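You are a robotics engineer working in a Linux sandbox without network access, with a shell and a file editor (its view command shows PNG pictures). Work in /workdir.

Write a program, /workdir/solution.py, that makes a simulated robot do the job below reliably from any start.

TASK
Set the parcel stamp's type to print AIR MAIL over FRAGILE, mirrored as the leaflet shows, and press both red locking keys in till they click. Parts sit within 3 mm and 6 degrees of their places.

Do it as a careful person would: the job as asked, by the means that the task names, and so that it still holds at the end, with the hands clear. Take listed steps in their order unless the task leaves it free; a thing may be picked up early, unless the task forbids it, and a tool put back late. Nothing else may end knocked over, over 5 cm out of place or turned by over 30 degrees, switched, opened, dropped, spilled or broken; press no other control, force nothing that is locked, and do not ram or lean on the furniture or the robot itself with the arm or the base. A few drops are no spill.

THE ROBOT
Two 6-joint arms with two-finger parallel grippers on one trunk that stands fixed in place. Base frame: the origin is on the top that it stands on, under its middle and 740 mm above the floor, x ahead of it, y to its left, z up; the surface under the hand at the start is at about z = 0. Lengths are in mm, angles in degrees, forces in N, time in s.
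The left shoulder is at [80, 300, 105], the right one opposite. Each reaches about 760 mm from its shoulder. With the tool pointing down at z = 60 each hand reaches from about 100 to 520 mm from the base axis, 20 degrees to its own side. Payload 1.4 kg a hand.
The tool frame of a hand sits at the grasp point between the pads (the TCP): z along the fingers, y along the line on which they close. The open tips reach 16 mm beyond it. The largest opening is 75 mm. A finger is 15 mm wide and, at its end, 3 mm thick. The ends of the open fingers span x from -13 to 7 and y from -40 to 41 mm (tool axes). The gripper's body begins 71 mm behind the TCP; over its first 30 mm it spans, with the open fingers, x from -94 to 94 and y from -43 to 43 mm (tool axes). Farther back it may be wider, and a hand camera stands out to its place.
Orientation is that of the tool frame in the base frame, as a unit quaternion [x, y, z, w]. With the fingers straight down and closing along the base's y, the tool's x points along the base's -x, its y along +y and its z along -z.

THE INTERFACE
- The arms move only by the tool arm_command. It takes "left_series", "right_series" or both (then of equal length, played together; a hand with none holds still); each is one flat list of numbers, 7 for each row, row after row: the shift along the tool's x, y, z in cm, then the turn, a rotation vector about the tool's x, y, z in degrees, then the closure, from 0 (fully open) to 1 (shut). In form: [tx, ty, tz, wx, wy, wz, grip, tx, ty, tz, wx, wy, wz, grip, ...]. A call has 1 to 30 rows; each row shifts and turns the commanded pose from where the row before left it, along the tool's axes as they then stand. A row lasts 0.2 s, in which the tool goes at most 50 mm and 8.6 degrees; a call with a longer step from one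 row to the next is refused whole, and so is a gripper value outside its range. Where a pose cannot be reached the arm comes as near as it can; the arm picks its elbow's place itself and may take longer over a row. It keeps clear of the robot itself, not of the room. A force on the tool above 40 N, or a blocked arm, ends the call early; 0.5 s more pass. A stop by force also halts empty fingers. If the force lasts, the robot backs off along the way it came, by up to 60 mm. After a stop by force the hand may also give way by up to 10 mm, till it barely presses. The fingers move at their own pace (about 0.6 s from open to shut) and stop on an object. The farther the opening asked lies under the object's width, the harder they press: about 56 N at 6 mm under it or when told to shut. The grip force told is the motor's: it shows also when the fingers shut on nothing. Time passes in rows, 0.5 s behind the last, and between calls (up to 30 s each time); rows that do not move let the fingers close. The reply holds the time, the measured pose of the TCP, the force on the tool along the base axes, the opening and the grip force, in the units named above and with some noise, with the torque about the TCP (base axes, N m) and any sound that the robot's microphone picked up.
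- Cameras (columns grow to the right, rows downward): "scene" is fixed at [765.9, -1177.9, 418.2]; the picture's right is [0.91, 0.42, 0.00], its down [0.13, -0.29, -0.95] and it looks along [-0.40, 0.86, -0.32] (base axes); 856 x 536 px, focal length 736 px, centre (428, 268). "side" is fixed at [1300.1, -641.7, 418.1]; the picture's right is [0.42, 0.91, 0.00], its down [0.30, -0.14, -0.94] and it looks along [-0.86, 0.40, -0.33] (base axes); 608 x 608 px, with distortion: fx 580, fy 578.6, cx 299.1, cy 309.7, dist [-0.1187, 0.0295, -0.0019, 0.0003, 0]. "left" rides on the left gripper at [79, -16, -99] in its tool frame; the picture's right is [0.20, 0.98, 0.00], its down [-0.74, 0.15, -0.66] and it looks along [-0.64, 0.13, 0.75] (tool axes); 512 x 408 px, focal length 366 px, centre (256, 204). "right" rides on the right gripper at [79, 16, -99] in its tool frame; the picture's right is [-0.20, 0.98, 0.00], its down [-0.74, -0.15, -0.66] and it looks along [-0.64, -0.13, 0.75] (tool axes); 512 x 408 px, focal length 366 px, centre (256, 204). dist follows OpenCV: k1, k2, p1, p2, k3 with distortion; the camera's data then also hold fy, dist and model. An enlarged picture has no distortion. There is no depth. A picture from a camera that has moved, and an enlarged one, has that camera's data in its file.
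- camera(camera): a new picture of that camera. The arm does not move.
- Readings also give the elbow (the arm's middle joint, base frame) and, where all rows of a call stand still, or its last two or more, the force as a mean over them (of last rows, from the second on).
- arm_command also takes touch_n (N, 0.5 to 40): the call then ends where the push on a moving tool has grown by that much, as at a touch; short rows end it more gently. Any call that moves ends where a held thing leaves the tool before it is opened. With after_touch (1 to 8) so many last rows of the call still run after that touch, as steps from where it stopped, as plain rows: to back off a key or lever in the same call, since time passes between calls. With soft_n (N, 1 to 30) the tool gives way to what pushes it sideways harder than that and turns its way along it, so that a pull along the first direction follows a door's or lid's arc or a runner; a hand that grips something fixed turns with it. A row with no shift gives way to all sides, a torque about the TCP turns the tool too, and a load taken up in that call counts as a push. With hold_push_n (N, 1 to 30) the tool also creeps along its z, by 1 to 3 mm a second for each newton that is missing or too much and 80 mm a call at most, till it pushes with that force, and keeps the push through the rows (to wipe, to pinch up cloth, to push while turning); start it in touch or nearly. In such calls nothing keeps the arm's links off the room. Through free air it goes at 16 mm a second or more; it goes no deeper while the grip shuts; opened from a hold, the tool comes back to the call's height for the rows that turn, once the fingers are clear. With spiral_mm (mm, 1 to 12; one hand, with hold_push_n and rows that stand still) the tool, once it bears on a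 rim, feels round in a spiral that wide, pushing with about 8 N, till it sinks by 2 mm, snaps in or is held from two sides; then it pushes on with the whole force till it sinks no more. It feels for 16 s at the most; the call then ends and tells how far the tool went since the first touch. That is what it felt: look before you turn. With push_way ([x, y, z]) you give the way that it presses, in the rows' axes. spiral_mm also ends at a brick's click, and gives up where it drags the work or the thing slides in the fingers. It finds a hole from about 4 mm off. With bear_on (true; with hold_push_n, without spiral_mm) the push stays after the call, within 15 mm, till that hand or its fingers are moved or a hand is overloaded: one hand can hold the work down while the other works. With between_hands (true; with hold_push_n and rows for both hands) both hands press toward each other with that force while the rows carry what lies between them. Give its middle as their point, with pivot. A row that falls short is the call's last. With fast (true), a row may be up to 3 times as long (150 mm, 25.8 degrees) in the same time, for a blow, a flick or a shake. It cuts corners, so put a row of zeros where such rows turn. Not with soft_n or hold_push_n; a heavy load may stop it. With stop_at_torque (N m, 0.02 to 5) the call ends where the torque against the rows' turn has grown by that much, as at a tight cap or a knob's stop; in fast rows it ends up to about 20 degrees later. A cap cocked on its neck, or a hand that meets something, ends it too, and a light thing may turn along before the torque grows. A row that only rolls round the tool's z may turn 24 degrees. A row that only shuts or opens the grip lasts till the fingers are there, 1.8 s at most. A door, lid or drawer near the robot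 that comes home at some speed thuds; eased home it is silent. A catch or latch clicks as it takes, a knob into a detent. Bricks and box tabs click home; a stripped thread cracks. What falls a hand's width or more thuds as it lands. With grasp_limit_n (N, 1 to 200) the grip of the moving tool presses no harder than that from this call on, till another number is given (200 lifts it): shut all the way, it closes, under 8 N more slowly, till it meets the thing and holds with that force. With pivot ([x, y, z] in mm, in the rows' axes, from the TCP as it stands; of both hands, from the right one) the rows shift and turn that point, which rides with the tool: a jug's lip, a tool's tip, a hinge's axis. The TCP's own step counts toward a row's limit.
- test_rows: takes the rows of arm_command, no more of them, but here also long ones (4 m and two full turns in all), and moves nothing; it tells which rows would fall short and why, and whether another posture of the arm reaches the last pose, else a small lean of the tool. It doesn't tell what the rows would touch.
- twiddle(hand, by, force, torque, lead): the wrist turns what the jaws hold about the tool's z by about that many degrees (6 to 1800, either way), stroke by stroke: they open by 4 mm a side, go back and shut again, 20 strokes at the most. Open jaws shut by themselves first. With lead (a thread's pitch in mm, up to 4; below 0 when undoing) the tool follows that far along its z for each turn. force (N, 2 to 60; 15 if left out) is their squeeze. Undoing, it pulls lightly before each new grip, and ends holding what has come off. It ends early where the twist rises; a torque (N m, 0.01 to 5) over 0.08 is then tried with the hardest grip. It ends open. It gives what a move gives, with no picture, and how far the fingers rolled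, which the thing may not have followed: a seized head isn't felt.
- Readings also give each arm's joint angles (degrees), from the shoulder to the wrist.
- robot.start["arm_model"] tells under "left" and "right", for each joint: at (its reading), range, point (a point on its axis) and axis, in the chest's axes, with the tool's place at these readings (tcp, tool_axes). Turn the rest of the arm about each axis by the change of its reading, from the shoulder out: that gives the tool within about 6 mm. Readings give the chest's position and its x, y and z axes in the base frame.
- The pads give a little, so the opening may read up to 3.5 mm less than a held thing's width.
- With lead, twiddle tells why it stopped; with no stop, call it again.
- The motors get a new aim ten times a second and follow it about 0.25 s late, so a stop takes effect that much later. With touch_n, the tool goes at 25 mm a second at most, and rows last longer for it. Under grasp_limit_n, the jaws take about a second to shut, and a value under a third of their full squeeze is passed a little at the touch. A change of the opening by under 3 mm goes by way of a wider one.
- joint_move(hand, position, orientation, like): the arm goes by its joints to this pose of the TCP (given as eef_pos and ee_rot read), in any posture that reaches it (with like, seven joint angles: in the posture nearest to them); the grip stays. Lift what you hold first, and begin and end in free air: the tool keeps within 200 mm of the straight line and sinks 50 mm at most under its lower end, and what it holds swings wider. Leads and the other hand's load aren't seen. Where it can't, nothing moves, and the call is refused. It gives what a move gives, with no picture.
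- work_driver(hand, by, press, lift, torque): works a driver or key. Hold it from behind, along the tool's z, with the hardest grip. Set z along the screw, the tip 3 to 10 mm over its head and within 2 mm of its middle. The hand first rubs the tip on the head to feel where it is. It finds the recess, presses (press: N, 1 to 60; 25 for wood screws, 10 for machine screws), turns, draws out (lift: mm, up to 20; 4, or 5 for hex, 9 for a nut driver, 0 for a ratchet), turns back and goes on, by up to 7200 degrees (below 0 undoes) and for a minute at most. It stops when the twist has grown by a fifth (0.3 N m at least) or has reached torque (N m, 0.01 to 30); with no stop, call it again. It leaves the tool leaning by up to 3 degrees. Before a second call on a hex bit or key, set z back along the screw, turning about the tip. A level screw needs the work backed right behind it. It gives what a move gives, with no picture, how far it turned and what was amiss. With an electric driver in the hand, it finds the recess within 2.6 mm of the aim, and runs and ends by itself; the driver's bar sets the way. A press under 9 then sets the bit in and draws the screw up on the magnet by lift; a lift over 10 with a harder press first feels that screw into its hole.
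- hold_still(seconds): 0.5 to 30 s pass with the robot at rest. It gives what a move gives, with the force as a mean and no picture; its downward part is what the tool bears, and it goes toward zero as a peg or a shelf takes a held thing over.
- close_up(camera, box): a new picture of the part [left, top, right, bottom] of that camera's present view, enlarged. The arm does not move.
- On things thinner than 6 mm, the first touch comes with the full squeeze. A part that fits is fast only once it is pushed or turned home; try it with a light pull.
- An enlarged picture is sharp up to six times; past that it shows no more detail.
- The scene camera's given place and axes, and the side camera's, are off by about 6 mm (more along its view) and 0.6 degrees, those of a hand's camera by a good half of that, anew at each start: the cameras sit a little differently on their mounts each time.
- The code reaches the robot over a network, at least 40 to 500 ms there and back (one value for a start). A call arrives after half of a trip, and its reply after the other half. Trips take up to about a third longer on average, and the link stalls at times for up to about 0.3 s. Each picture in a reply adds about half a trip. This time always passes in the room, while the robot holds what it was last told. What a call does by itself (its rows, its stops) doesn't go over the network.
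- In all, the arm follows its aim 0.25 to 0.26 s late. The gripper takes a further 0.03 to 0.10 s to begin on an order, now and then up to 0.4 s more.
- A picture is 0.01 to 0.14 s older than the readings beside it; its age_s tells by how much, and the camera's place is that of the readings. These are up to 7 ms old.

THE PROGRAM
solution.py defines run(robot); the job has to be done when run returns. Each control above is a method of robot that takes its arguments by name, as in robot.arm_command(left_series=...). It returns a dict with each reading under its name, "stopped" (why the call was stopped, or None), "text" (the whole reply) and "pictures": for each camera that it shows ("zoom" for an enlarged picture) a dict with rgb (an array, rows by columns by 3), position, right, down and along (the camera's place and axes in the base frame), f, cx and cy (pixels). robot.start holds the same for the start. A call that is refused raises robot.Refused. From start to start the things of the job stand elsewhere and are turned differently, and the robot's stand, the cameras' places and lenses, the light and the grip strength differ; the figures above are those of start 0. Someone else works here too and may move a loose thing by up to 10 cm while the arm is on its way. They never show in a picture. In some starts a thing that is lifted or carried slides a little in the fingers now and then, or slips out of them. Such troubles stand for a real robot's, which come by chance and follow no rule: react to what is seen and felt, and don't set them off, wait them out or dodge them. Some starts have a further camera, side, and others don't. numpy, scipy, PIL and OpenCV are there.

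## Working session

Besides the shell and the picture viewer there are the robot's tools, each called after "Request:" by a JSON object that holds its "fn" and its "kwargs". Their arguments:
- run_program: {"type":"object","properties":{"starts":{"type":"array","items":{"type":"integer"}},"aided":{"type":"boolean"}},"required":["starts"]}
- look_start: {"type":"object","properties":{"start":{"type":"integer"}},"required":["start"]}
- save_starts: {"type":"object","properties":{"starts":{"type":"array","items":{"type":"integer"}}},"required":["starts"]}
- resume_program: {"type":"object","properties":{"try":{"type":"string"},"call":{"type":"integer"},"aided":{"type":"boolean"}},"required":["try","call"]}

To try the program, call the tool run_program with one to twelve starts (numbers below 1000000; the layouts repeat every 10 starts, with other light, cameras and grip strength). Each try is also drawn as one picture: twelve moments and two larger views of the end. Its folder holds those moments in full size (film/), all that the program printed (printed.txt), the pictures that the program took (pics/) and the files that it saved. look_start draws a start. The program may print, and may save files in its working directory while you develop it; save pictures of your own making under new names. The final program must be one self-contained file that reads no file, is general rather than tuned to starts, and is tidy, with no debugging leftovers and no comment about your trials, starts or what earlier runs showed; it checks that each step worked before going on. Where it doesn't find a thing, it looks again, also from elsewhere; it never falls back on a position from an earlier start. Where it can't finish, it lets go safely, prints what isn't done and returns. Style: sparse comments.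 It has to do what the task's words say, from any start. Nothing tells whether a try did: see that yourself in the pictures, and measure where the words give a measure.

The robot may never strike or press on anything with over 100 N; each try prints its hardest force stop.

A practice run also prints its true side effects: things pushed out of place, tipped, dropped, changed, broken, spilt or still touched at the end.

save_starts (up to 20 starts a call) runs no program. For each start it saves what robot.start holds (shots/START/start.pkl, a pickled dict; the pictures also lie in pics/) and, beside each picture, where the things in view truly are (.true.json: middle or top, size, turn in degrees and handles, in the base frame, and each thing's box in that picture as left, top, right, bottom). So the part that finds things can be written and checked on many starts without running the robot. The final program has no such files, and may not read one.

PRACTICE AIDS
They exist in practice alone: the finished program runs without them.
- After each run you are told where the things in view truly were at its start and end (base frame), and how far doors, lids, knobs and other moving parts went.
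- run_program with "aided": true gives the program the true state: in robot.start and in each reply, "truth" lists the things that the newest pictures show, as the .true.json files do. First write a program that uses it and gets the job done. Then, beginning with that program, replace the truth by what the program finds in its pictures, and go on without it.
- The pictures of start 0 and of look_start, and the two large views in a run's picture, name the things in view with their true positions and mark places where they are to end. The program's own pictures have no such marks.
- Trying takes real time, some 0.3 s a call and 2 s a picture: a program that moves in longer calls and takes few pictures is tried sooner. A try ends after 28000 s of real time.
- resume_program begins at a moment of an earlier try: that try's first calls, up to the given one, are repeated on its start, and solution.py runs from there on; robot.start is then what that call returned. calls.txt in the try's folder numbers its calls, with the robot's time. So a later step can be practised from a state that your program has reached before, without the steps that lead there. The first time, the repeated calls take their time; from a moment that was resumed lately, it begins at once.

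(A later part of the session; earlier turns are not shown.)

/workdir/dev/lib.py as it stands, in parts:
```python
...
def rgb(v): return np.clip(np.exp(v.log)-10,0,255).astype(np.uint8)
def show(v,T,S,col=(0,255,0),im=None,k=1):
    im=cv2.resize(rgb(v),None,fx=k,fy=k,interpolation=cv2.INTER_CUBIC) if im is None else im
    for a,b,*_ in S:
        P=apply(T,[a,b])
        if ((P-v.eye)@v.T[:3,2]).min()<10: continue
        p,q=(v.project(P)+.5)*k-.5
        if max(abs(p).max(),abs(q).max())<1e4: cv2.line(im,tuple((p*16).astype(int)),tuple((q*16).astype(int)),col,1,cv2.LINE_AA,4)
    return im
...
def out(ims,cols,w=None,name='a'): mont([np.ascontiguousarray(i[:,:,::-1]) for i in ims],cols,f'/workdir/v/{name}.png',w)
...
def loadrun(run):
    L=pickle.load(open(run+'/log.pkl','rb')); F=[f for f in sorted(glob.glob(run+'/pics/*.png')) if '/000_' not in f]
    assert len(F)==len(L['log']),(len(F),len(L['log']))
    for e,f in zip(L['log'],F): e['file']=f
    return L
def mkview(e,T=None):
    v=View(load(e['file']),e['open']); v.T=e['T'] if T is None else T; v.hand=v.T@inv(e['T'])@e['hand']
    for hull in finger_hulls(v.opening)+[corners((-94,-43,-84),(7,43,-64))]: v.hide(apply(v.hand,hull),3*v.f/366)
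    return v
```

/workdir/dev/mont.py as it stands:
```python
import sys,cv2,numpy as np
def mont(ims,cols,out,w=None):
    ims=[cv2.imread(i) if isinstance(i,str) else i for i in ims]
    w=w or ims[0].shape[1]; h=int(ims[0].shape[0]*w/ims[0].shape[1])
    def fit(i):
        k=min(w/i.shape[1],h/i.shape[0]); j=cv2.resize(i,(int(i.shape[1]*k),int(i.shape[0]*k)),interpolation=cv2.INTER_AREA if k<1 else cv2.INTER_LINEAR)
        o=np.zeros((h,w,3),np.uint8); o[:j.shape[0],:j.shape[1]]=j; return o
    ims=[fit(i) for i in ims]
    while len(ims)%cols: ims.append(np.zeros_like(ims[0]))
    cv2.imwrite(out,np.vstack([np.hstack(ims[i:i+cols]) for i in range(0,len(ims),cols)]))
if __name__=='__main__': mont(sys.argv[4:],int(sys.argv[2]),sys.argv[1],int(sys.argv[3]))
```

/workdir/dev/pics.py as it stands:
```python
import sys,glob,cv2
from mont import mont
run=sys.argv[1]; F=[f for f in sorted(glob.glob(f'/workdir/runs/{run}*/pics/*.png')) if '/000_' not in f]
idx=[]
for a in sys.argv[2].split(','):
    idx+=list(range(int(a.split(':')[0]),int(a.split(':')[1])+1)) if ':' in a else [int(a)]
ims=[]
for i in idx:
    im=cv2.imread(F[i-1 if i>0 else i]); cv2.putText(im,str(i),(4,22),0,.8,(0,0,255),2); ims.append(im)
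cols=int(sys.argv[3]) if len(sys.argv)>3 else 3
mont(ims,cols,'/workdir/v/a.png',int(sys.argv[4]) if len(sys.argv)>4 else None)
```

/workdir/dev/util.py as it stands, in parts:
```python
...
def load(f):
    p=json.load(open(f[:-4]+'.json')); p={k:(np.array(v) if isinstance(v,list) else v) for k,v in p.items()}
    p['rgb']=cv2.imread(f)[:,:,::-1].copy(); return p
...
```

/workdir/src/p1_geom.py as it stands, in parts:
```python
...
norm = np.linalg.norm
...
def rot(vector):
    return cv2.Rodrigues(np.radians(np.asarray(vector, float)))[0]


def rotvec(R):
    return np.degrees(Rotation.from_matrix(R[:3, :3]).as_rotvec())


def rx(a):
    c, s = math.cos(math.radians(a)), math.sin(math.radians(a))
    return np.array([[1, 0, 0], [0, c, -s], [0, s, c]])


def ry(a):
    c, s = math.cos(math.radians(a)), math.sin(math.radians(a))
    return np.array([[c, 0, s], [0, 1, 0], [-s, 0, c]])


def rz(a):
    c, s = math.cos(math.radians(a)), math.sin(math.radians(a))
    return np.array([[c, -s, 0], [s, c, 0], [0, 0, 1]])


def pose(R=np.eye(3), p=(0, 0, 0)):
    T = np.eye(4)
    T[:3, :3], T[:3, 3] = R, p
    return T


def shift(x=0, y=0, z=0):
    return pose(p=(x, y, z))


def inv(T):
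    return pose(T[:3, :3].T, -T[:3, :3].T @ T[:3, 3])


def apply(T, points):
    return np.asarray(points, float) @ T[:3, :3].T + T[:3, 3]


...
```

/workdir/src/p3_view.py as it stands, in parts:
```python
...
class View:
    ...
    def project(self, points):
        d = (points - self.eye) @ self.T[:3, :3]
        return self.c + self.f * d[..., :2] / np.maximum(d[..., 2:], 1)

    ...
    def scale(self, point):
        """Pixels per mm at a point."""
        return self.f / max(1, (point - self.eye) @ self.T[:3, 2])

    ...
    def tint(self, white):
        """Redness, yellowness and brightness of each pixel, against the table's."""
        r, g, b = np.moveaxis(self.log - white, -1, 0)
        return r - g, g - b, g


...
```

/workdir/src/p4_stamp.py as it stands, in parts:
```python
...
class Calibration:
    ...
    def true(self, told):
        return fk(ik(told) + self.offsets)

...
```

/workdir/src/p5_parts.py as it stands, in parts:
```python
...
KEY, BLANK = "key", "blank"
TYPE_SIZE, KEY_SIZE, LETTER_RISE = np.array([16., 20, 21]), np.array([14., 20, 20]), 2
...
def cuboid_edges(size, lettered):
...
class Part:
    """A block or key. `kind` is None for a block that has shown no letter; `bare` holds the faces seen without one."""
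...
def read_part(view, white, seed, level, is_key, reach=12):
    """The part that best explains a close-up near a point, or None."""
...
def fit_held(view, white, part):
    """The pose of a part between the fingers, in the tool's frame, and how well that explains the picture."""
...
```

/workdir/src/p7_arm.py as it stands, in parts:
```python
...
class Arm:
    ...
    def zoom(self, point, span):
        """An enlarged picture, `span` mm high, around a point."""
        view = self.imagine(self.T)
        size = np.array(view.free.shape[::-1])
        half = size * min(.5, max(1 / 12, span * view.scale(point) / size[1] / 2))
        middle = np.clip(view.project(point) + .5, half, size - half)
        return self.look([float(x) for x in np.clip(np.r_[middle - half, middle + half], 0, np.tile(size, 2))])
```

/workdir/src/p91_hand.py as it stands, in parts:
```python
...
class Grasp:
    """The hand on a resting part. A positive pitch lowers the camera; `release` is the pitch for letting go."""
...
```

```bash
cd /workdir; cat dev/e12.py dev/e13.py; ls runs/018_start0 runs/018_start0/film; ls runs/018_start0/pics | tail -30; cat runs/018_start0/printed.txt; tail -40 runs/018_start0/calls.txt | cut -c1-220
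```

```text
def run(robot):
    robot=Spy(robot); h=restore(robot); sc=h.scene; arm=h.arm; Dbg.LOG=[]
    h.check_hold(); S=sc.stamp
    v=arm.zoom(apply(S,(35,0,0)),125); v.hide(apply(v.hand,sc.held.corners()),5); f=fit_rails(v,S); note(twist(np.eye(4),inv(S)@f.T),f.quality()); S=f.T
    def st(tag):
        P=inv(S)@arm.T@sc.held.T; G=inv(S)@arm.goal@sc.held.T
        note(tag,P[:3,3].round(1),rotvec(P).round(1),'aim',G[:3,3].round(1),'F',(arm.force@S[:3,:3]).round())
    for dy in (0,2.5,-2.5,3.7,-3.7):
        T=S@shift(50,20+dy,2.5)@inv(sc.held.T)
        arm.line(shift(z=13)@T,10); arm.settle(shift(z=12)@T,.6); st(f'dy {dy} hover')
        t=arm.reply['clock']
        r=arm.play([arm.goal]*10,hold_push_n=6,spiral_mm=5,push_way=[float(x) for x in -arm.goal[2,:3]]); st(f'  spiral {r} {arm.reply["clock"]-t:.1f}s')
        print({k:v for k,v in arm.reply.items() if not k.startswith(('left','right','chest','text','pic'))})
        r=arm.play([arm.goal]*2); st('  still')
        arm.aim=arm.told
        arm.line(shift(z=15)@arm.goal,5); st('  up')
    h.check_hold(); note(sc.held.place,rotvec(sc.held.T))
    v=arm.zoom(apply(S,(35,0,0)),125); v.hide(apply(v.hand,sc.held.corners()),5); f=fit_rails(v,S); note(twist(np.eye(4),inv(S)@f.T),f.quality())
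_line=Arm.line
def run(robot):
    robot=Spy(robot); h=restore(robot); sc=h.scene; arm=h.arm; Dbg.LOG=[]; sc.rows=[[],[]]; st=Setter(h)
    try:
        st.set_block(0); checkpoint(h)
        p=min([p for p in sc.parts if p.kind==KEY],key=lambda p:p.place[0]); slot=sc.stamp@slot_of(1,7)
        while not h.fetch(p,slot): pass
        checkpoint(h)
        def ln(s,T,*a,**k):
            r=_line(s,T,*a,**k)
            if sc.held: note('   line',r,st.held_at()[:3,3].round(1),(inv(st.stamp)@arm.goal@sc.held.T)[:3,3].round(1),arm.force.round(),[k for k in arm.reply if not k.startswith(('left','right','chest','text','pic','clock','stopped'))])
            return r
        Arm.line=ln
        st.set_key(1)
    finally: dump(sc)
runs/018_start0:
calls.txt
ck_0189.z
ck_0204.z
film
film.png
log.pkl
pics
printed.txt
solution.py

runs/018_start0/film:
00_363s.png
01_383s.png
02_383s.png
03_403s.png
04_428s.png
05_428s.png
06_452s.png
07_452s.png
08_476s.png
09_503s.png
10_503s.png
11_503s.png
192_zoom.json
192_zoom.png
225_zoom.json
225_zoom.png
227_zoom.json
227_zoom.png
228_right.json
228_right.png
230_zoom.json
230_zoom.png
231_right.json
231_right.png
234_zoom.json
234_zoom.png
240_zoom.json
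240_zoom.png
244_zoom.json
244_zoom.png
[1 c158 1s] measure 0.68 [ 385.6 -253.6   77. ] -46.59
[1 c158 1s] check_hold 1.61 18.9 [ 4.   0.3 11.1] [-1. -0. 88.]
[1 c162 1s] press [59.4 20. ] h 7.52 [59.1 19.6] F 11.2
[1 c166 1s] press [59.4 18.2] h 7.61 [59.4 18.1] F 17.0
[1 c169 1s] press [59.4 21.8] h 7.61 [58.9 20.3] F 15.8
[1 c175 1s] press [59.4 16.5] h 13.38 [58.3 14.2] F 24.9
[1 c181 2s] press [59.4 20. ] h 7.88 [60.  20.8] F 12.8
[1 c186 2s] slide 64.39 [63.1 20.3  7.9]
[2 c189 3s] measure 0.81 [ 386.7 -254.3   76.6] -46.79
[2 c189 3s] standing A [-0.1 -0.1  0. ] [-0.  0.  0.] 0.77
[2 c189 3s] plan key final=True p12>12 o36 e2.0
[3 c191 4s] reread True key@[516, -351, 2] z+ yaw177 -8.3
[4 c192 4s] plan key final=True p12>12 o36 e1.4
[5 c194 5s] reread True key@[512, -349, 7] z+ yaw176 -3.1
[6 c195 5s] plan key final=True p12>12 o36 e2.0
[7 c198 6s] reread True key@[514, -350, 6] z+ yaw177 -4.1
[8 c204 6s] check_hold 1.93 19.0 [-2.9 -0.  14.6] [ 3.  0. 87.]
[8 c206 6s]    line None [-65.  -20.6  19.3] [-61.8 -20.   17. ] [2. 1. 0.] []
[9 c207 8s] measure 0.86 [ 384.8 -255.4   76.6] -46.49
[9 c207 8s] check_hold 1.88 19.0 [-2.7 -0.  14.2] [-1. -0. 88.]
[9 c208 8s]    line None [-64.4 -18.5  13.8] [-61.7 -17.5  11.6] [2. 2. 2.] []
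[9 c209 8s]    line None [-62.3 -18.8  13.7] [-59.  -19.   11.8] [ 1.  0. -0.] []
[9 c210 8s]    line None [-61.4 -19.3  13.7] [-58.5 -20.2  12.1] [2. 1. 1.] []
[9 c211 8s]    line None [-61.4 -20.9  13.5] [-58.9 -20.9  12.4] [4. 2. 1.] []
[9 c212 8s]    line None [-61.6 -20.3  14.5] [-59.3 -20.   12.9] [2. 0. 1.] []
[9 c213 8s]    line None [-61.2 -20.3   5.4] [-59.5 -19.8   3.4] [-3. -1. -1.] []
[9 c213 8s] press [-61.8 -20. ] h 5.38 [-61.2 -20.3] F -0.9
[9 c214 8s]    line None [-65.8 -18.3  12.7] [-64.3 -18.9  12. ] [-2. -0. -1.] []
[9 c215 8s]    line None [-57.  -19.9  15.5] [-55.3 -20.7  13.3] [-4. -1. -2.] []
[9 c216 8s]    line None [-57.1 -20.1  15.3] [-55.1 -20.8  11.8] [-1.  0.  1.] []
[9 c217 8s]    line None [-56.  -21.1  13.1] [-54.8 -20.7  10.5] [-1. -0.  0.] []
[9 c218 8s]    line None [-56.9 -20.6  13. ] [-55.5 -19.5  11.4] [3. 1. 1.] []
[9 c219 8s]    line None [-57.9 -21.    7.1] [-55.4 -18.9  -2.6] [ 0. -1. 23.] []
[9 c219 8s] press [-56.8 -20. ] h 9.47 [-57.9 -21. ] F 23.4
[9 c220 8s]    line None [-57.3 -20.4   8.9] [-55.5 -18.9   4.3] [-3. -2.  8.] []
[9 c221 8s]    line None [-56.2 -19.9  11.2] [-54.9 -20.4   9.3] [-4. -1. -0.] []
[9 c222 8s]    line None [-56.5 -21.7  12.9] [-55.5 -22.3  12. ] [-3.  0. -2.] []
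[9 c223 8s]    line None [-56.7 -20.9  14.7] [-55.8 -22.5  13.1] [ 2.  1. -0.] []
[9 c224 8s]    line None [-57.5 -22.5  13.8] [-55.9 -23.3  12.3] [4. 0. 1.] []
[9 c225 8s]    line None [-57.6 -23.    7.4] [-55.2 -22.7  -2.6] [-1. -0. 24.] []
[9 c225 8s] press [-56.8 -21.8] h 9.79 [-57.6 -23. ] F 23.6
[9 c226 8s]    line None [-57.1 -22.3   8.9] [-55.2 -22.6   4. ] [-2. -0.  8.] []
[9 c227 8s]    line None [-56.3 -19.1  10.5] [-54.9 -18.6   9. ] [-4. -1. -2.] []
[9 c228 8s]    line None [-56.7 -16.7  14.1] [-55.4 -17.7  12.5] [-3. -1. -2.] []
[9 c229 8s]    line None [-56.7 -18.1  13.9] [-55.5 -19.1  12.5] [ 2. -0. -1.] []
[9 c230 8s]    line None [-58.5 -19.8   7.7] [-55.6 -19.2  -2.4] [ 0. -1. 23.] []
[9 c230 8s] press [-56.8 -18.2] h 10.04 [-58.5 -19.8] F 23.1
[9 c231 8s]    line None [-57.9 -19.4   9.2] [-55.6 -19.2   3.8] [-3. -2. 10.] []
[9 c232 8s]    line None [-55.4 -19.5  10. ] [-53.5 -19.9   8.6] [-5. -1. -1.] []
[9 c233 8s]    line None [-55.  -19.1  13.2] [-53.9 -20.4  12.6] [-0.  0. -2.] []
[9 c234 8s]    line None [-55.6 -20.8  15.3] [-54.6 -21.3  13.4] [4. 2. 1.] []
[9 c235 8s]    line None [-56.3 -21.3  14. ] [-54.8 -20.5  12.1] [ 2. -0.  1.] []
[9 c236 8s]    line None [-56.7 -20.8   6.9] [-54.3 -19.2  -2.9] [ 0. -0. 24.] []
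[9 c236 8s] press [-55.8 -20. ] h 9.39 [-56.7 -20.8] F 24.4
[9 c237 8s]    line None [-56.5 -19.8   9.1] [-54.3 -19.2   4.1] [-2. -1.  7.] []
[9 c238 8s]    line None [-55.4 -20.3  10.9] [-53.7 -21.2   9.1] [-2. -0. -0.] []
[9 c239 8s]    line None [-54.6 -21.4  13.8] [-54.1 -22.7  12.2] [ 0.  2. -3.] []
[9 c240 8s]    line None [-55.5 -21.   14.4] [-55.3 -23.1  12.4] [2. 1. 0.] []
[9 c241 8s]    line None [-56.2 -22.4  14. ] [-55.6 -23.9  12. ] [3. 1. 2.] []
[9 c242 8s]    line None [-57.4 -24.3   6.8] [-55.2 -23.3  -3. ] [ 0.  1. 24.] []
[9 c242 8s] press [-55.8 -21.8] h 9.19 [-57.4 -24.3] F 23.7
[9 c243 8s]    line None [-56.3 -23.3   8.9] [-55.2 -23.3   4.2] [-3. -1.  6.] []
[9 c244 8s]    line None [-55.5 -17.5  11.4] [-54.7 -18.2   9.2] [-3. -2. -3.] []
[9 c245 8s]    line None [-55.9 -18.1  12.9] [-55.  -18.9  11.8] [ 1. -1. -2.] []
[9 c246 8s]    line None [-55.9 -17.8  13.9] [-54.9 -19.   12.9] [-1.  0. -2.] []
[9 c247 8s]    line None [-56.9 -18.6   7.9] [-54.8 -19.5  -2. ] [ 1. -2. 23.] []
[9 c247 8s] press [-55.8 -18.2] h 10.16 [-56.9 -18.6] F 23.1
[9 c248 9s]    line None [-56.7 -18.1   9.3] [-54.8 -19.4   4.2] [-3. -1.  6.] []
[9 c249 9s]    line None [-55.1 -19.5  11.3] [-53.  -21.4   8.9] [-4. -0. -2.] []
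[9 c250 9s]    line None [-53.4 -20.2  13.2] [-52.7 -22.   11.6] [ 0.  0. -2.] []
[9 c251 9s]    line None [-54.7 -20.2  13.5] [-54.  -21.8  12.4] [ 1.  0. -1.] []
[9 c252 9s]    line None [-55.8 -21.    7.8] [-54.1 -21.6  -2.2] [ 1. -1. 22.] []
[9 c252 9s] press [-54.8 -20. ] h 9.97 [-55.8 -21. ] F 22.0
[9 c253 9s]    line None [-55.6 -20.6   9.2] [-54.1 -21.6   4.1] [-4. -2.  4.] []
[9 c254 9s]    line None [-54.8 -21.7  10.3] [-53.3 -22.7   8.9] [ 1.  0. -2.] []
[9 c255 9s]    line None [-54.9 -21.   13.8] [-53.3 -22.8  12.5] [-3. -0. -2.] []
[9 c256 9s]    line None [-55.2 -21.2  15.1] [-53.2 -23.6  12.7] [-3. -2. -2.] []
[9 c257 9s]    line None [-55.4 -22.1  14. ] [-52.8 -24.2  11.7] [1. 1. 0.] []
[9 c258 9s]    line None [-55.5 -24.4   6.5] [-52.2 -23.9  -3.3] [ 2. -0. 24.] []
[9 c258 9s] press [-54.8 -21.8] h 8.96 [-55.5 -24.4] F 24.2
[9 c259 9s]    line None [-54.8 -23.    9.2] [-52.3 -23.9   4.1] [-5.  1.  7.] []
[9 c260 9s]    line None [-54.5 -17.9  11.2] [-52.3 -19.1   9. ] [-3. -2. -1.] []
[9 c261 9s]    line None [-54.6 -17.7  13.7] [-52.6 -19.4  11.8] [-1. -1. -1.] []
[9 c262 9s]    line None [-53.6 -17.9  14.3] [-52.8 -19.9  12. ] [4. 1. 1.] []
[9 c263 9s]    line None [-54.6 -17.9  14. ] [-54.  -20.2  11.7] [3. 0. 0.] []
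[9 c264 9s]    line None [-56.4 -20.2   7.1] [-54.1 -20.4  -3.3] [-1. -3. 24.] []
[9 c264 9s] press [-54.8 -18.2] h 9.47 [-56.4 -20.2] F 24.1
[9 c264 9s] ! set_key the part does not go into the channel
Traceback (most recent call last):
  File "solution.py", line 1719, in run
    st.set_key(1)
    ~~~~~~~~~~^^^
  File "solution.py", line 1694, in g
    try: r=f(s,*a,**k)
           ~^^^^^^^^^^
  File "solution.py", line 1645, in set_key
    self.seat(slot, [(x, y) for x in (0, 1, 2) for y in (0, -1.8, 1.8)], rail - error)
    ~~~~~~~~~^^^^^^^^^^^^^^^^^^^^^^^^^^^^^^^^^^^^^^^^^^^^^^^^^^^^^^^^^^^^^^^^^^^^^^^^^
  File "solution.py", line 1589, in seat
    raise Setback("the part does not go into the channel")
<run_path>.Setback: the part does not go into the channel
225 453.3 s arm_command
226 454.6 s arm_command
227 455.7 s arm_command
228 456.8 s arm_command
229 457.9 s arm_command
230 459.8 s arm_command
231 461.1 s arm_command
232 462.1 s arm_command
233 463.3 s arm_command
234 464.3 s arm_command
235 465.4 s arm_command
236 467.5 s arm_command
237 468.8 s arm_command
238 469.8 s arm_command
239 470.9 s arm_command
240 472.0 s arm_command
241 473.1 s arm_command
242 475.0 s arm_command
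243 476.2 s arm_command
244 477.3 s arm_command
245 478.5 s arm_command
246 479.5 s arm_command
247 481.4 s arm_command
248 482.7 s arm_command
249 483.7 s arm_command
250 484.8 s arm_command
251 485.9 s arm_command
252 487.8 s arm_command
253 489.0 s arm_command
254 490.1 s arm_command
255 491.2 s arm_command
256 492.2 s arm_command
257 493.3 s arm_command
258 495.2 s arm_command
259 496.5 s arm_command
260 497.6 s arm_command
261 498.7 s arm_command
262 499.8 s arm_command
263 500.8 s arm_command
264 502.7 s arm_command
```

View /workdir/start0/pics/000_scene.png

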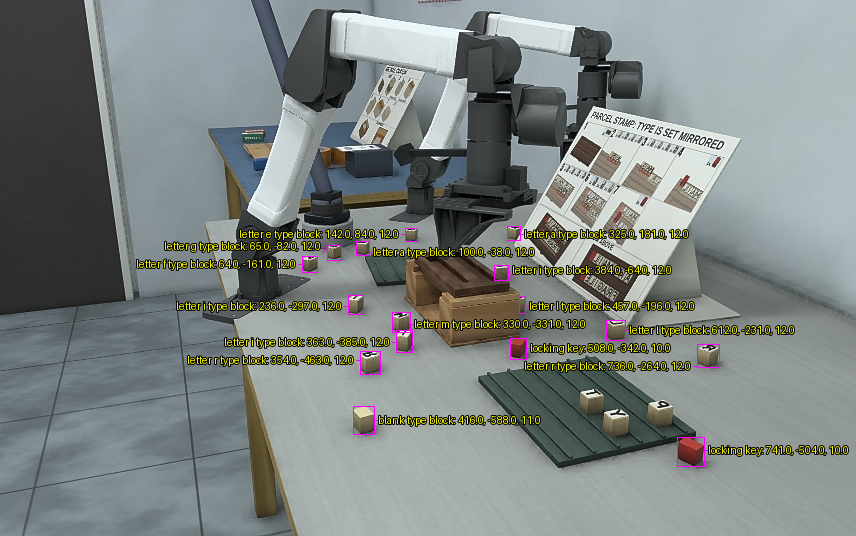

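```bash
cd /workdir/dev; ls ../runs/018_start0/pics/*.png; python3 pics.py 018 1:9 3 500
```

```text
../runs/018_start0/pics/192_zoom.png
../runs/018_start0/pics/225_zoom.png
../runs/018_start0/pics/227_zoom.png
../runs/018_start0/pics/228_right.png
../runs/018_start0/pics/230_zoom.png
../runs/018_start0/pics/231_right.png
../runs/018_start0/pics/234_zoom.png
../runs/018_start0/pics/240_zoom.png
../runs/018_start0/pics/244_zoom.png
```

View /workdir/v/a.png

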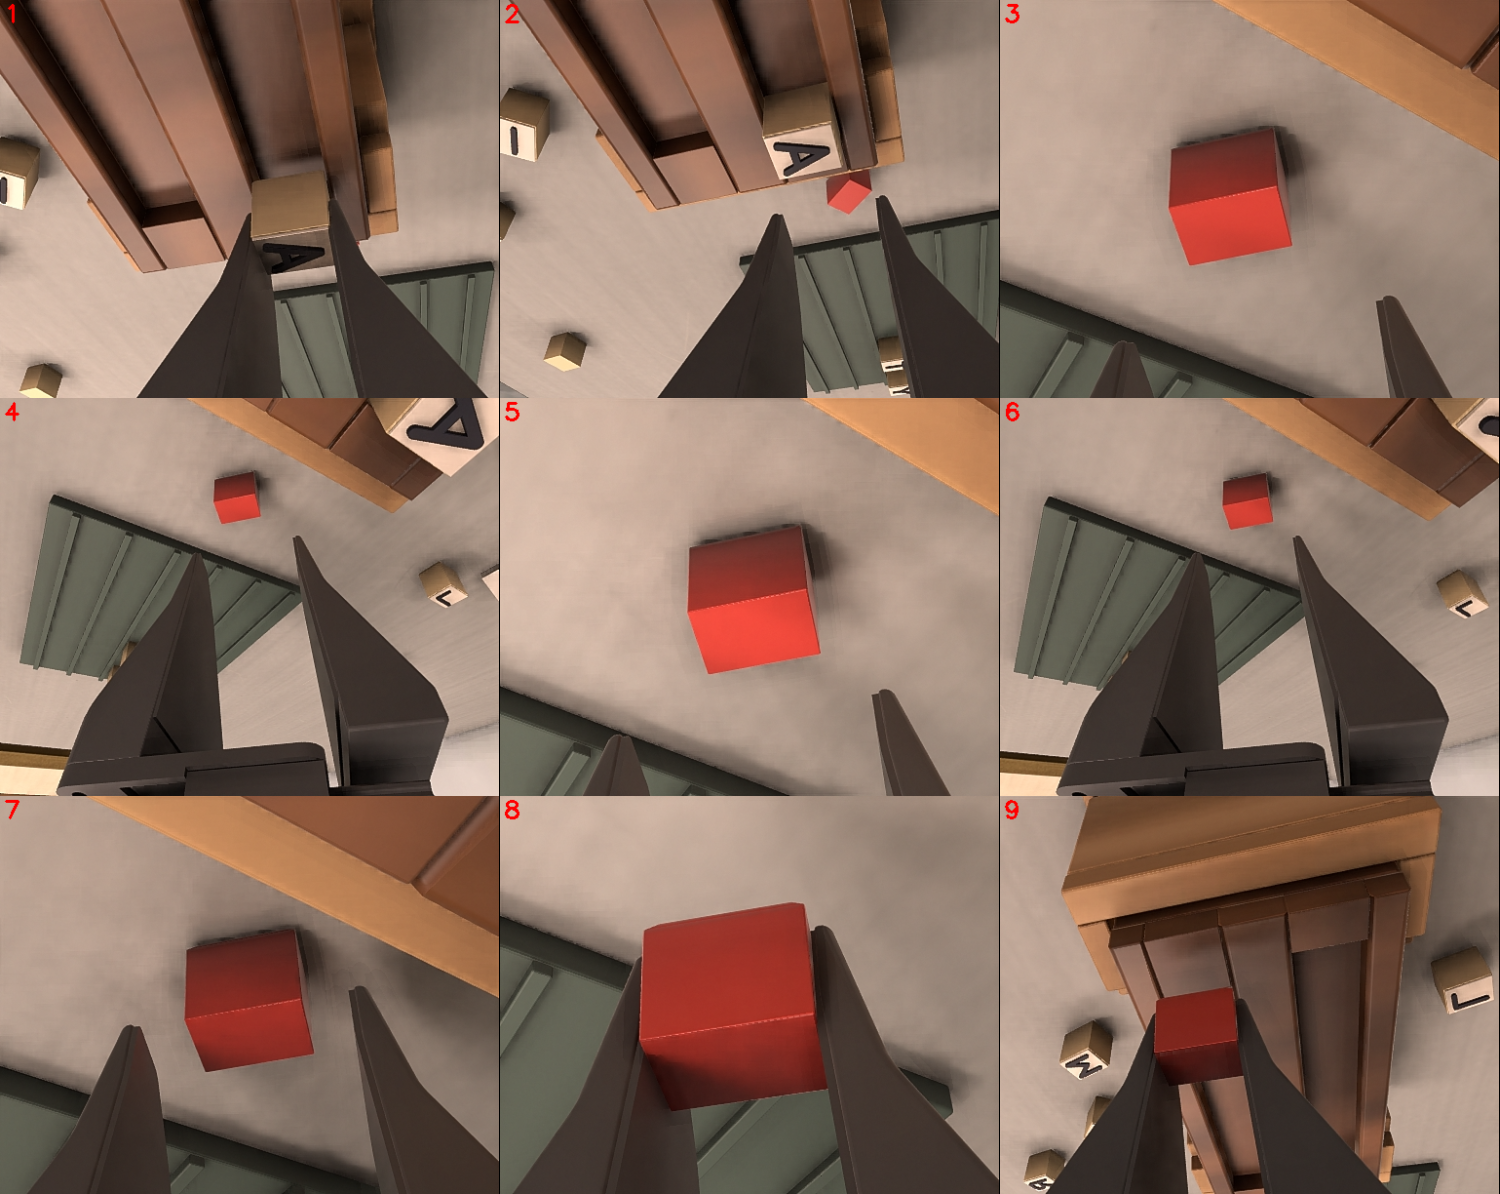

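View /workdir/runs/018_start0/film.png

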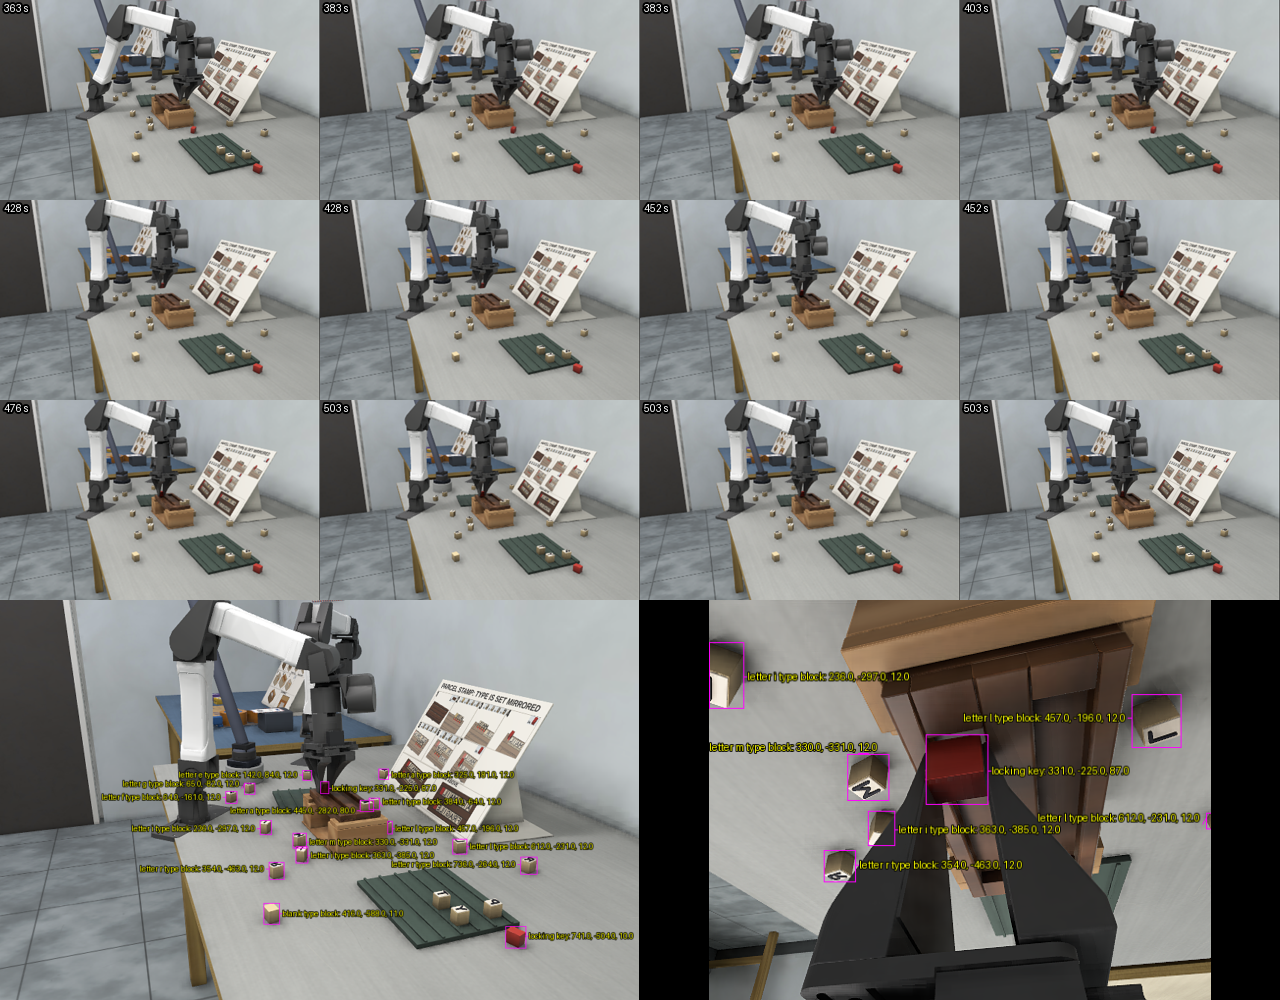

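```bash
cd /workdir; ls shots v pics | head -80; python3 - <<'E'
import json,glob
for f in sorted(glob.glob('/workdir/shots/0/pics/*scene.true.json')+glob.glob('/workdir/shots/7/pics/*scene.true.json')):
    d=json.load(open(f))
    for t in (d if isinstance(d,list) else d.get('things',d)):
        if 'key' in json.dumps(t) or 'stamp' in json.dumps(t) or 'blank' in json.dumps(t): print(t)
E
```

```text
pics:

shots:
0
1
10
11
12
13
14
15
16
17
18
19
2
3
4
5
6
7
8
9

v:
a.png
b.png
sc0.png
sc1.png
sc2.png
{'name': 'blank type block', 'centre': [416.0, -588.0, 11.0], 'size': [16.0, 20.0, 21.0], 'yaw': -126.0, 'tilt': 0, 'foot_top_z': [0.0, 21.0], 'box': [353, 406, 374, 434]}
{'name': 'locking key', 'centre': [508.0, -342.0, 10.0], 'size': [14.0, 20.0, 20.0], 'yaw': -2.0, 'tilt': 0, 'foot_top_z': [0.0, 20.0], 'box': [510, 338, 526, 359]}
{'name': 'locking key', 'centre': [741.0, -504.0, 10.0], 'size': [14.0, 20.0, 20.0], 'yaw': -115.0, 'tilt': 0, 'foot_top_z': [0.0, 20.0], 'box': [677, 437, 704, 466]}
{'name': 'blank type block', 'centre': [618.0, -291.0, 11.0], 'size': [16.0, 20.0, 21.0], 'yaw': -83.0, 'tilt': 0, 'foot_top_z': [0.0, 21.0], 'box': [439, 150, 451, 166]}
{'name': 'locking key', 'centre': [622.0, -608.0, 10.0], 'size': [14.0, 20.0, 20.0], 'yaw': 3.0, 'tilt': 90, 'foot_top_z': [0.0, 20.0], 'box': [568, 106, 581, 119]}
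```

```bash
cd /workdir; ls runs/002_start5/pics runs/003_start9/pics runs/004_start0/pics | grep png | head -60; python3 - <<'E'
import cv2,glob,numpy as np
F=sorted(glob.glob('/workdir/runs/018_start0/pics/*zoom.png'))
a=cv2.imread(F[4]); b=cv2.imread(F[5]); print(a.shape)
def g(i): return (255*(i/255.)**.55).astype(np.uint8)
cv2.imwrite('/workdir/v/a.png',np.hstack([cv2.resize(g(a)[110:310,160:360],(700,700),interpolation=cv2.INTER_CUBIC),cv2.resize(g(b)[80:340,110:370],(700,700),interpolation=cv2.INTER_CUBIC)]))
E
```

```text
000_left.png
000_right.png
000_scene.png
000_side.png
000_left.png
000_right.png
000_scene.png
000_side.png
001_zoom.png
002_zoom.png
003_zoom.png
004_zoom.png
005_zoom.png
006_zoom.png
007_zoom.png
008_right.png
000_left.png
000_right.png
000_scene.png
000_side.png
056_right.png
(408, 512, 3)
```

View /workdir/v/a.png

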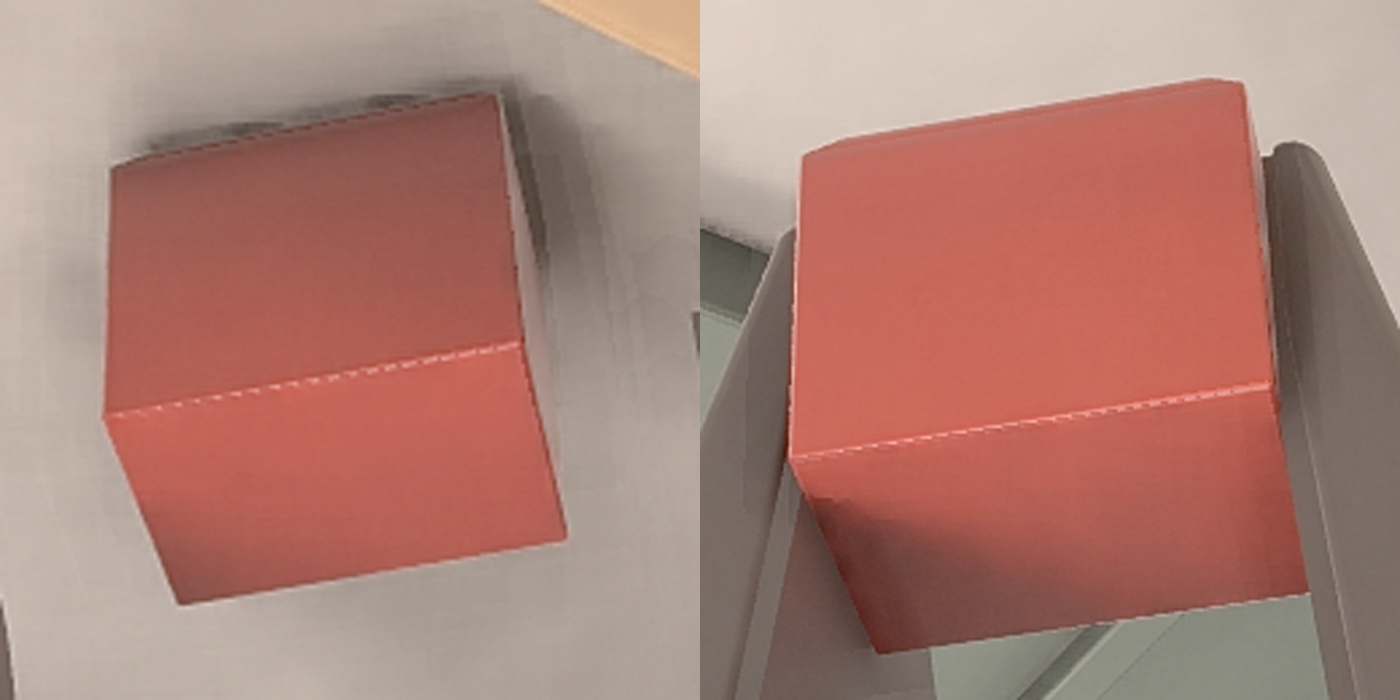

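```bash
cd /workdir/dev; export OMP_NUM_THREADS=1; cat > t_key.py <<'E'
from lib import *
L=loadrun('../runs/018_start0'); E=L['log']; white=L['white']
ims=[]
hold=pose(ry(12)@rx(180)@rz(180),(-2.9,0,14.6))
for i in (7,8):
    v=mkview(E[i]); 
    for R in (rx(180),rx(180)@rz(180)):
        pass
    g=Grasp(Part(KEY,shift(0,0,10)),np.array([0,1.,0]),12,0,1.6); p=Part(KEY,g.hold())
    T,q=fit_held(v,white,p); print(T[:3,3],q,rotvec(T),p.place)
    Tw=v.hand@T
    im=show(v,Tw,cuboid_edges(KEY_SIZE,False)(apply(inv(Tw),v.eye)),k=3)
    c=(v.project(Tw[:3,3])*3).astype(int); r=int(v.scale(Tw[:3,3])*3*19)
    ims.append(cv2.resize(im[max(0,c[1]-r):c[1]+r,c[0]-r:c[0]+r],(700,700)))
out(ims,2)
E
python3 t_key.py
```

```text
[-1.42 -0.   12.54] 1.8768391356946088 [   0.16 -171.21    0.14] [ 1.83  0.   17.57]
[-1.78 -0.   12.99] 1.8624310021441532 [   0.14 -170.15    0.12] [ 1.83  0.   17.57]
```

View /workdir/v/a.png

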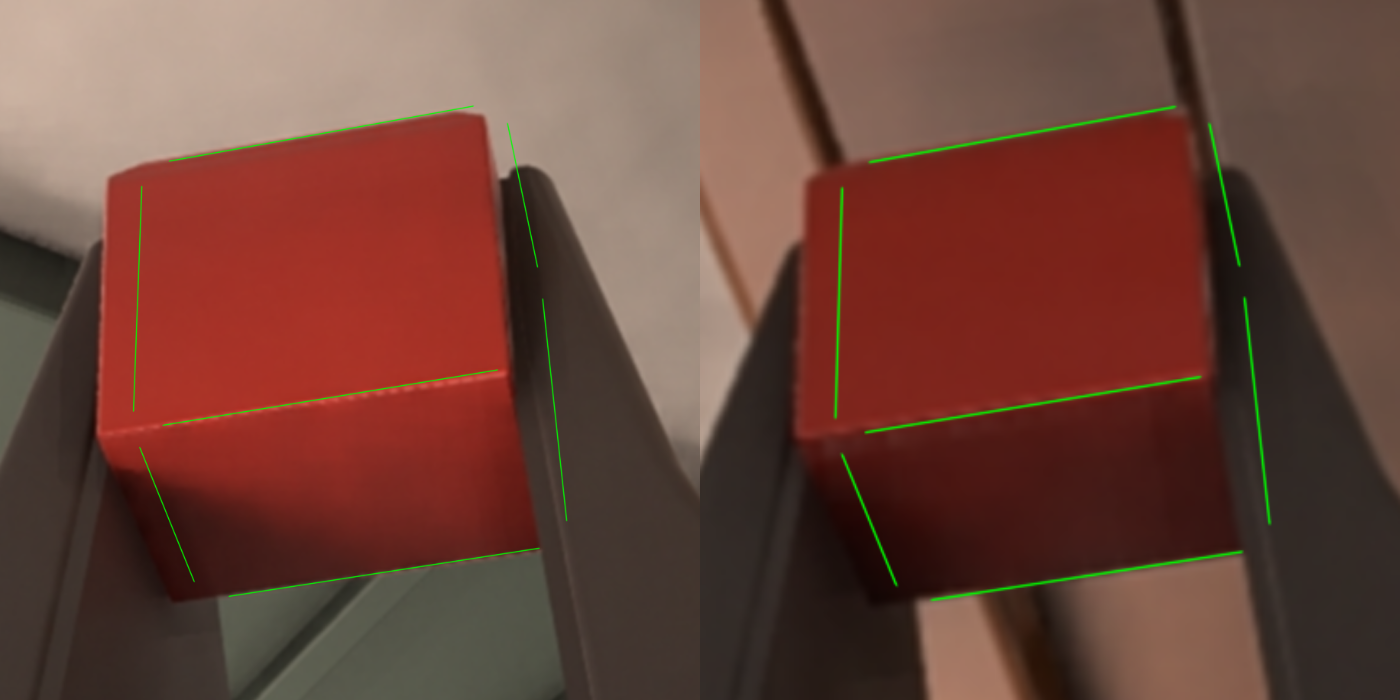

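```bash
cd /workdir/dev; export OMP_NUM_THREADS=1; cat > t_key2.py <<'E'
from lib import *
L=loadrun('../runs/018_start0'); E=L['log']; white=L['white']
def verts(size,cw,ch):
    a,b,c=size/2
    return np.array([(sx*(a-w),sy*(b-w),z) for sx in (-1,1) for sy in (-1,1) for w,z in ((0,c),(0,ch-c),(cw,-c))])
def contour(v):
    red,yel,_=v.tint(white); m=red-abs(yel)
    big=cv2.resize(m,None,fx=4,fy=4,interpolation=cv2.INTER_CUBIC)
    lvl=.5*np.median(m[m>.4])
    cs,_=cv2.findContours((big>lvl).astype(np.uint8),cv2.RETR_EXTERNAL,cv2.CHAIN_APPROX_NONE)
    return (max(cs,key=cv2.contourArea)[::6,0]+.5)/4-.5
def sd(poly,P):
    a=poly; b=np.roll(poly,-1,0); n=(b-a)[:,::-1]*(1,-1); n/=norm(n,axis=1,keepdims=True)+1e-9
    return ((P[:,None]-a)*n).sum(2).max(1)
ims=[]
for i in (2,4,6,7):
    v=mkview(E[i]); P=contour(v)
    if i==7:
        g=Grasp(Part(KEY,shift(0,0,10)),np.array([0,1.,0]),12,0,1.6); T0=v.hand@fit_held(v,white,Part(KEY,g.hold()))[0]
    else: T0=read_part(v,white,np.array([513,-349,10.]),0,True).T
    def poly(x):
        T=T0@pose(rot(x[:3]),x[3:6]); uv=v.project(apply(T,verts(KEY_SIZE,x[6],x[7]))); h=cv2.convexHull(uv.astype(np.float32),returnPoints=False)[:,0]
        return uv[h],T
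    r=least_squares(lambda x:np.r_[sd(poly(x)[0],P),x[:3]/1],[0,0,0,0,0,0,1.5,1.5],loss='soft_l1',f_scale=.5)
    pl,T=poly(r.x); print(i,r.x.round(2),np.abs(r.fun).mean(),T[:3,3], (inv(v.hand)@T)[:3,3])
    im=cv2.resize(rgb(v),None,fx=3,fy=3,interpolation=cv2.INTER_CUBIC); cv2.polylines(im,[(((pl+.5)*3-.5)*16).astype(np.int32)],True,(0,255,0),1,cv2.LINE_AA,4)
    c=(v.project(T[:3,3])*3).astype(int); rr=int(v.scale(T[:3,3])*3*17)
    ims.append(cv2.resize(im[max(0,c[1]-rr):c[1]+rr,c[0]-rr:c[0]+rr],(500,500)))
out(ims[1:],3)
E
python3 t_key2.py
```

```text
2 [ 3.86 13.85 -2.89  5.78 -1.69  8.47  1.5  -2.52] 0.7207107479951407 [ 510.5  -349.01    9.9 ] [-0.26 -7.05 69.05]
4 [ 2.03 10.93 -1.06  1.91 -0.44  3.35  2.03 -0.49] 0.5288621907615563 [ 510.09 -348.45   10.65] [ 3.85 -0.52 55.01]
6 [ 0.85  1.86 -1.46  3.29 -0.8   3.05  2.41  1.6 ] 0.663472609703977 [ 510.75 -348.79    9.03] [-0.59 -0.96 28.64]
7 [ 0.04 -0.93 -1.22 -1.77 -1.52  1.26  1.5   1.02] 0.7549227431824812 [ 506.06 -348.71   57.59] [ 0.14 -1.52 11.02]
```

View /workdir/v/a.png

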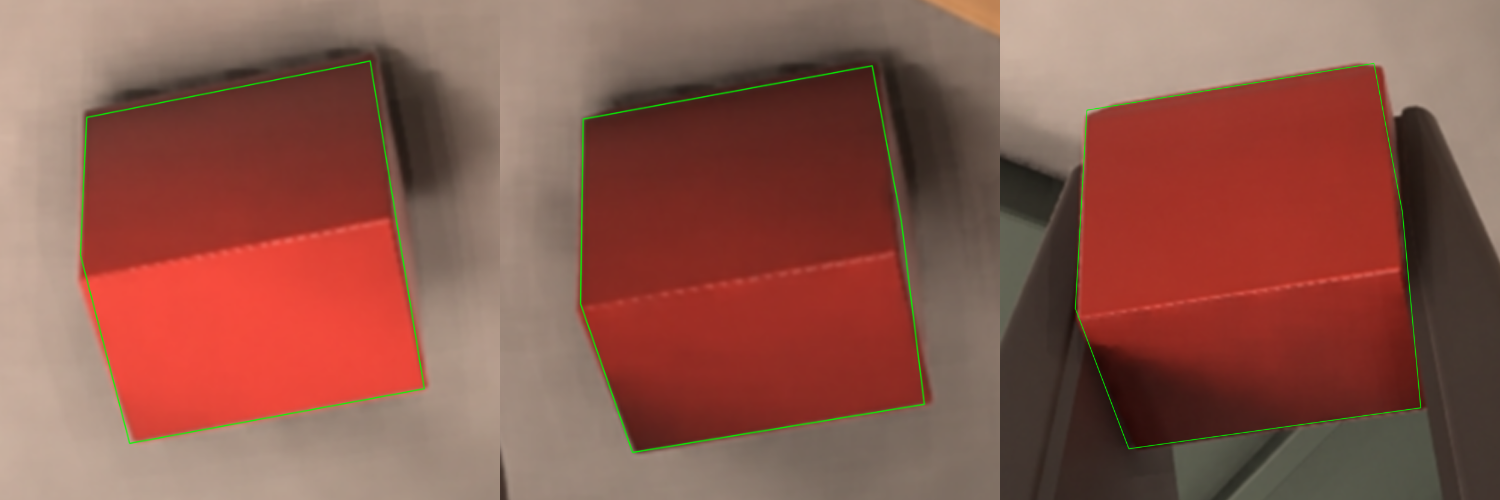

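```bash
cd /workdir/dev; export OMP_NUM_THREADS=1; cat > t_key3.py <<'E'
from lib import *
L=loadrun('../runs/018_start0'); E=L['log']; white=L['white']
v=mkview(E[7]); k=700/260
uv=(np.array([(90,458),(571,382),(178,653),(103,157),(543,85),(140,139),(512,78),(609,592)])+.5)/k-.5+(110,80)
def pts(cw,ch,W=20,H=20,Lx=14):
    a,b,c=Lx/2,W/2,H/2   # tool-like axes: x to camera, y right, z down
    return np.array([(a,-b,-c),(a,b,-c),(-a,-b,-c),(a,-b,c-ch),(a,b,c-ch),(a-cw,cw-b,c),(a-cw,b-cw,c),(-a,b,-c)])
def res(x):
    T=v.hand@pose(rot(x[:3]),x[3:6]); d=v.project(apply(T,pts(*x[6:])))-uv; d[-1,0]*=0; return d.ravel()
r=least_squares(res,[0,10,0,0,0,12,1.5,1.5]); print(r.x,r.fun)
print(L['x'], L['mount'][:3,3])
# finger tips of the model
for s in (-1,1): print(((v.project(apply(v.hand,[(5.2,s*(v.opening/2+2),15.3),(7,s*v.opening/2,16)]))-(110,80)+.5)*k).round())
E
python3 t_key3.py
```

```text
[-0.22 11.07  0.81  1.51 -0.79  9.35  1.39  2.31] [ 0.67 -0.33 -0.26  0.43 -0.93  0.58 -0.12  0.41 -0.29 -0.38  0.53  0.21  0.39 -0.48  0.   -0.43]
[-0.61  0.31  0.33  1.3   0.59 -0.52 -0.4   0.26  1.12 -1.25 -0.27] [ 79.16  17.44 -98.39]
[[113. 252.]
 [146. 204.]]
[[608. 164.]
 [556. 130.]]
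```

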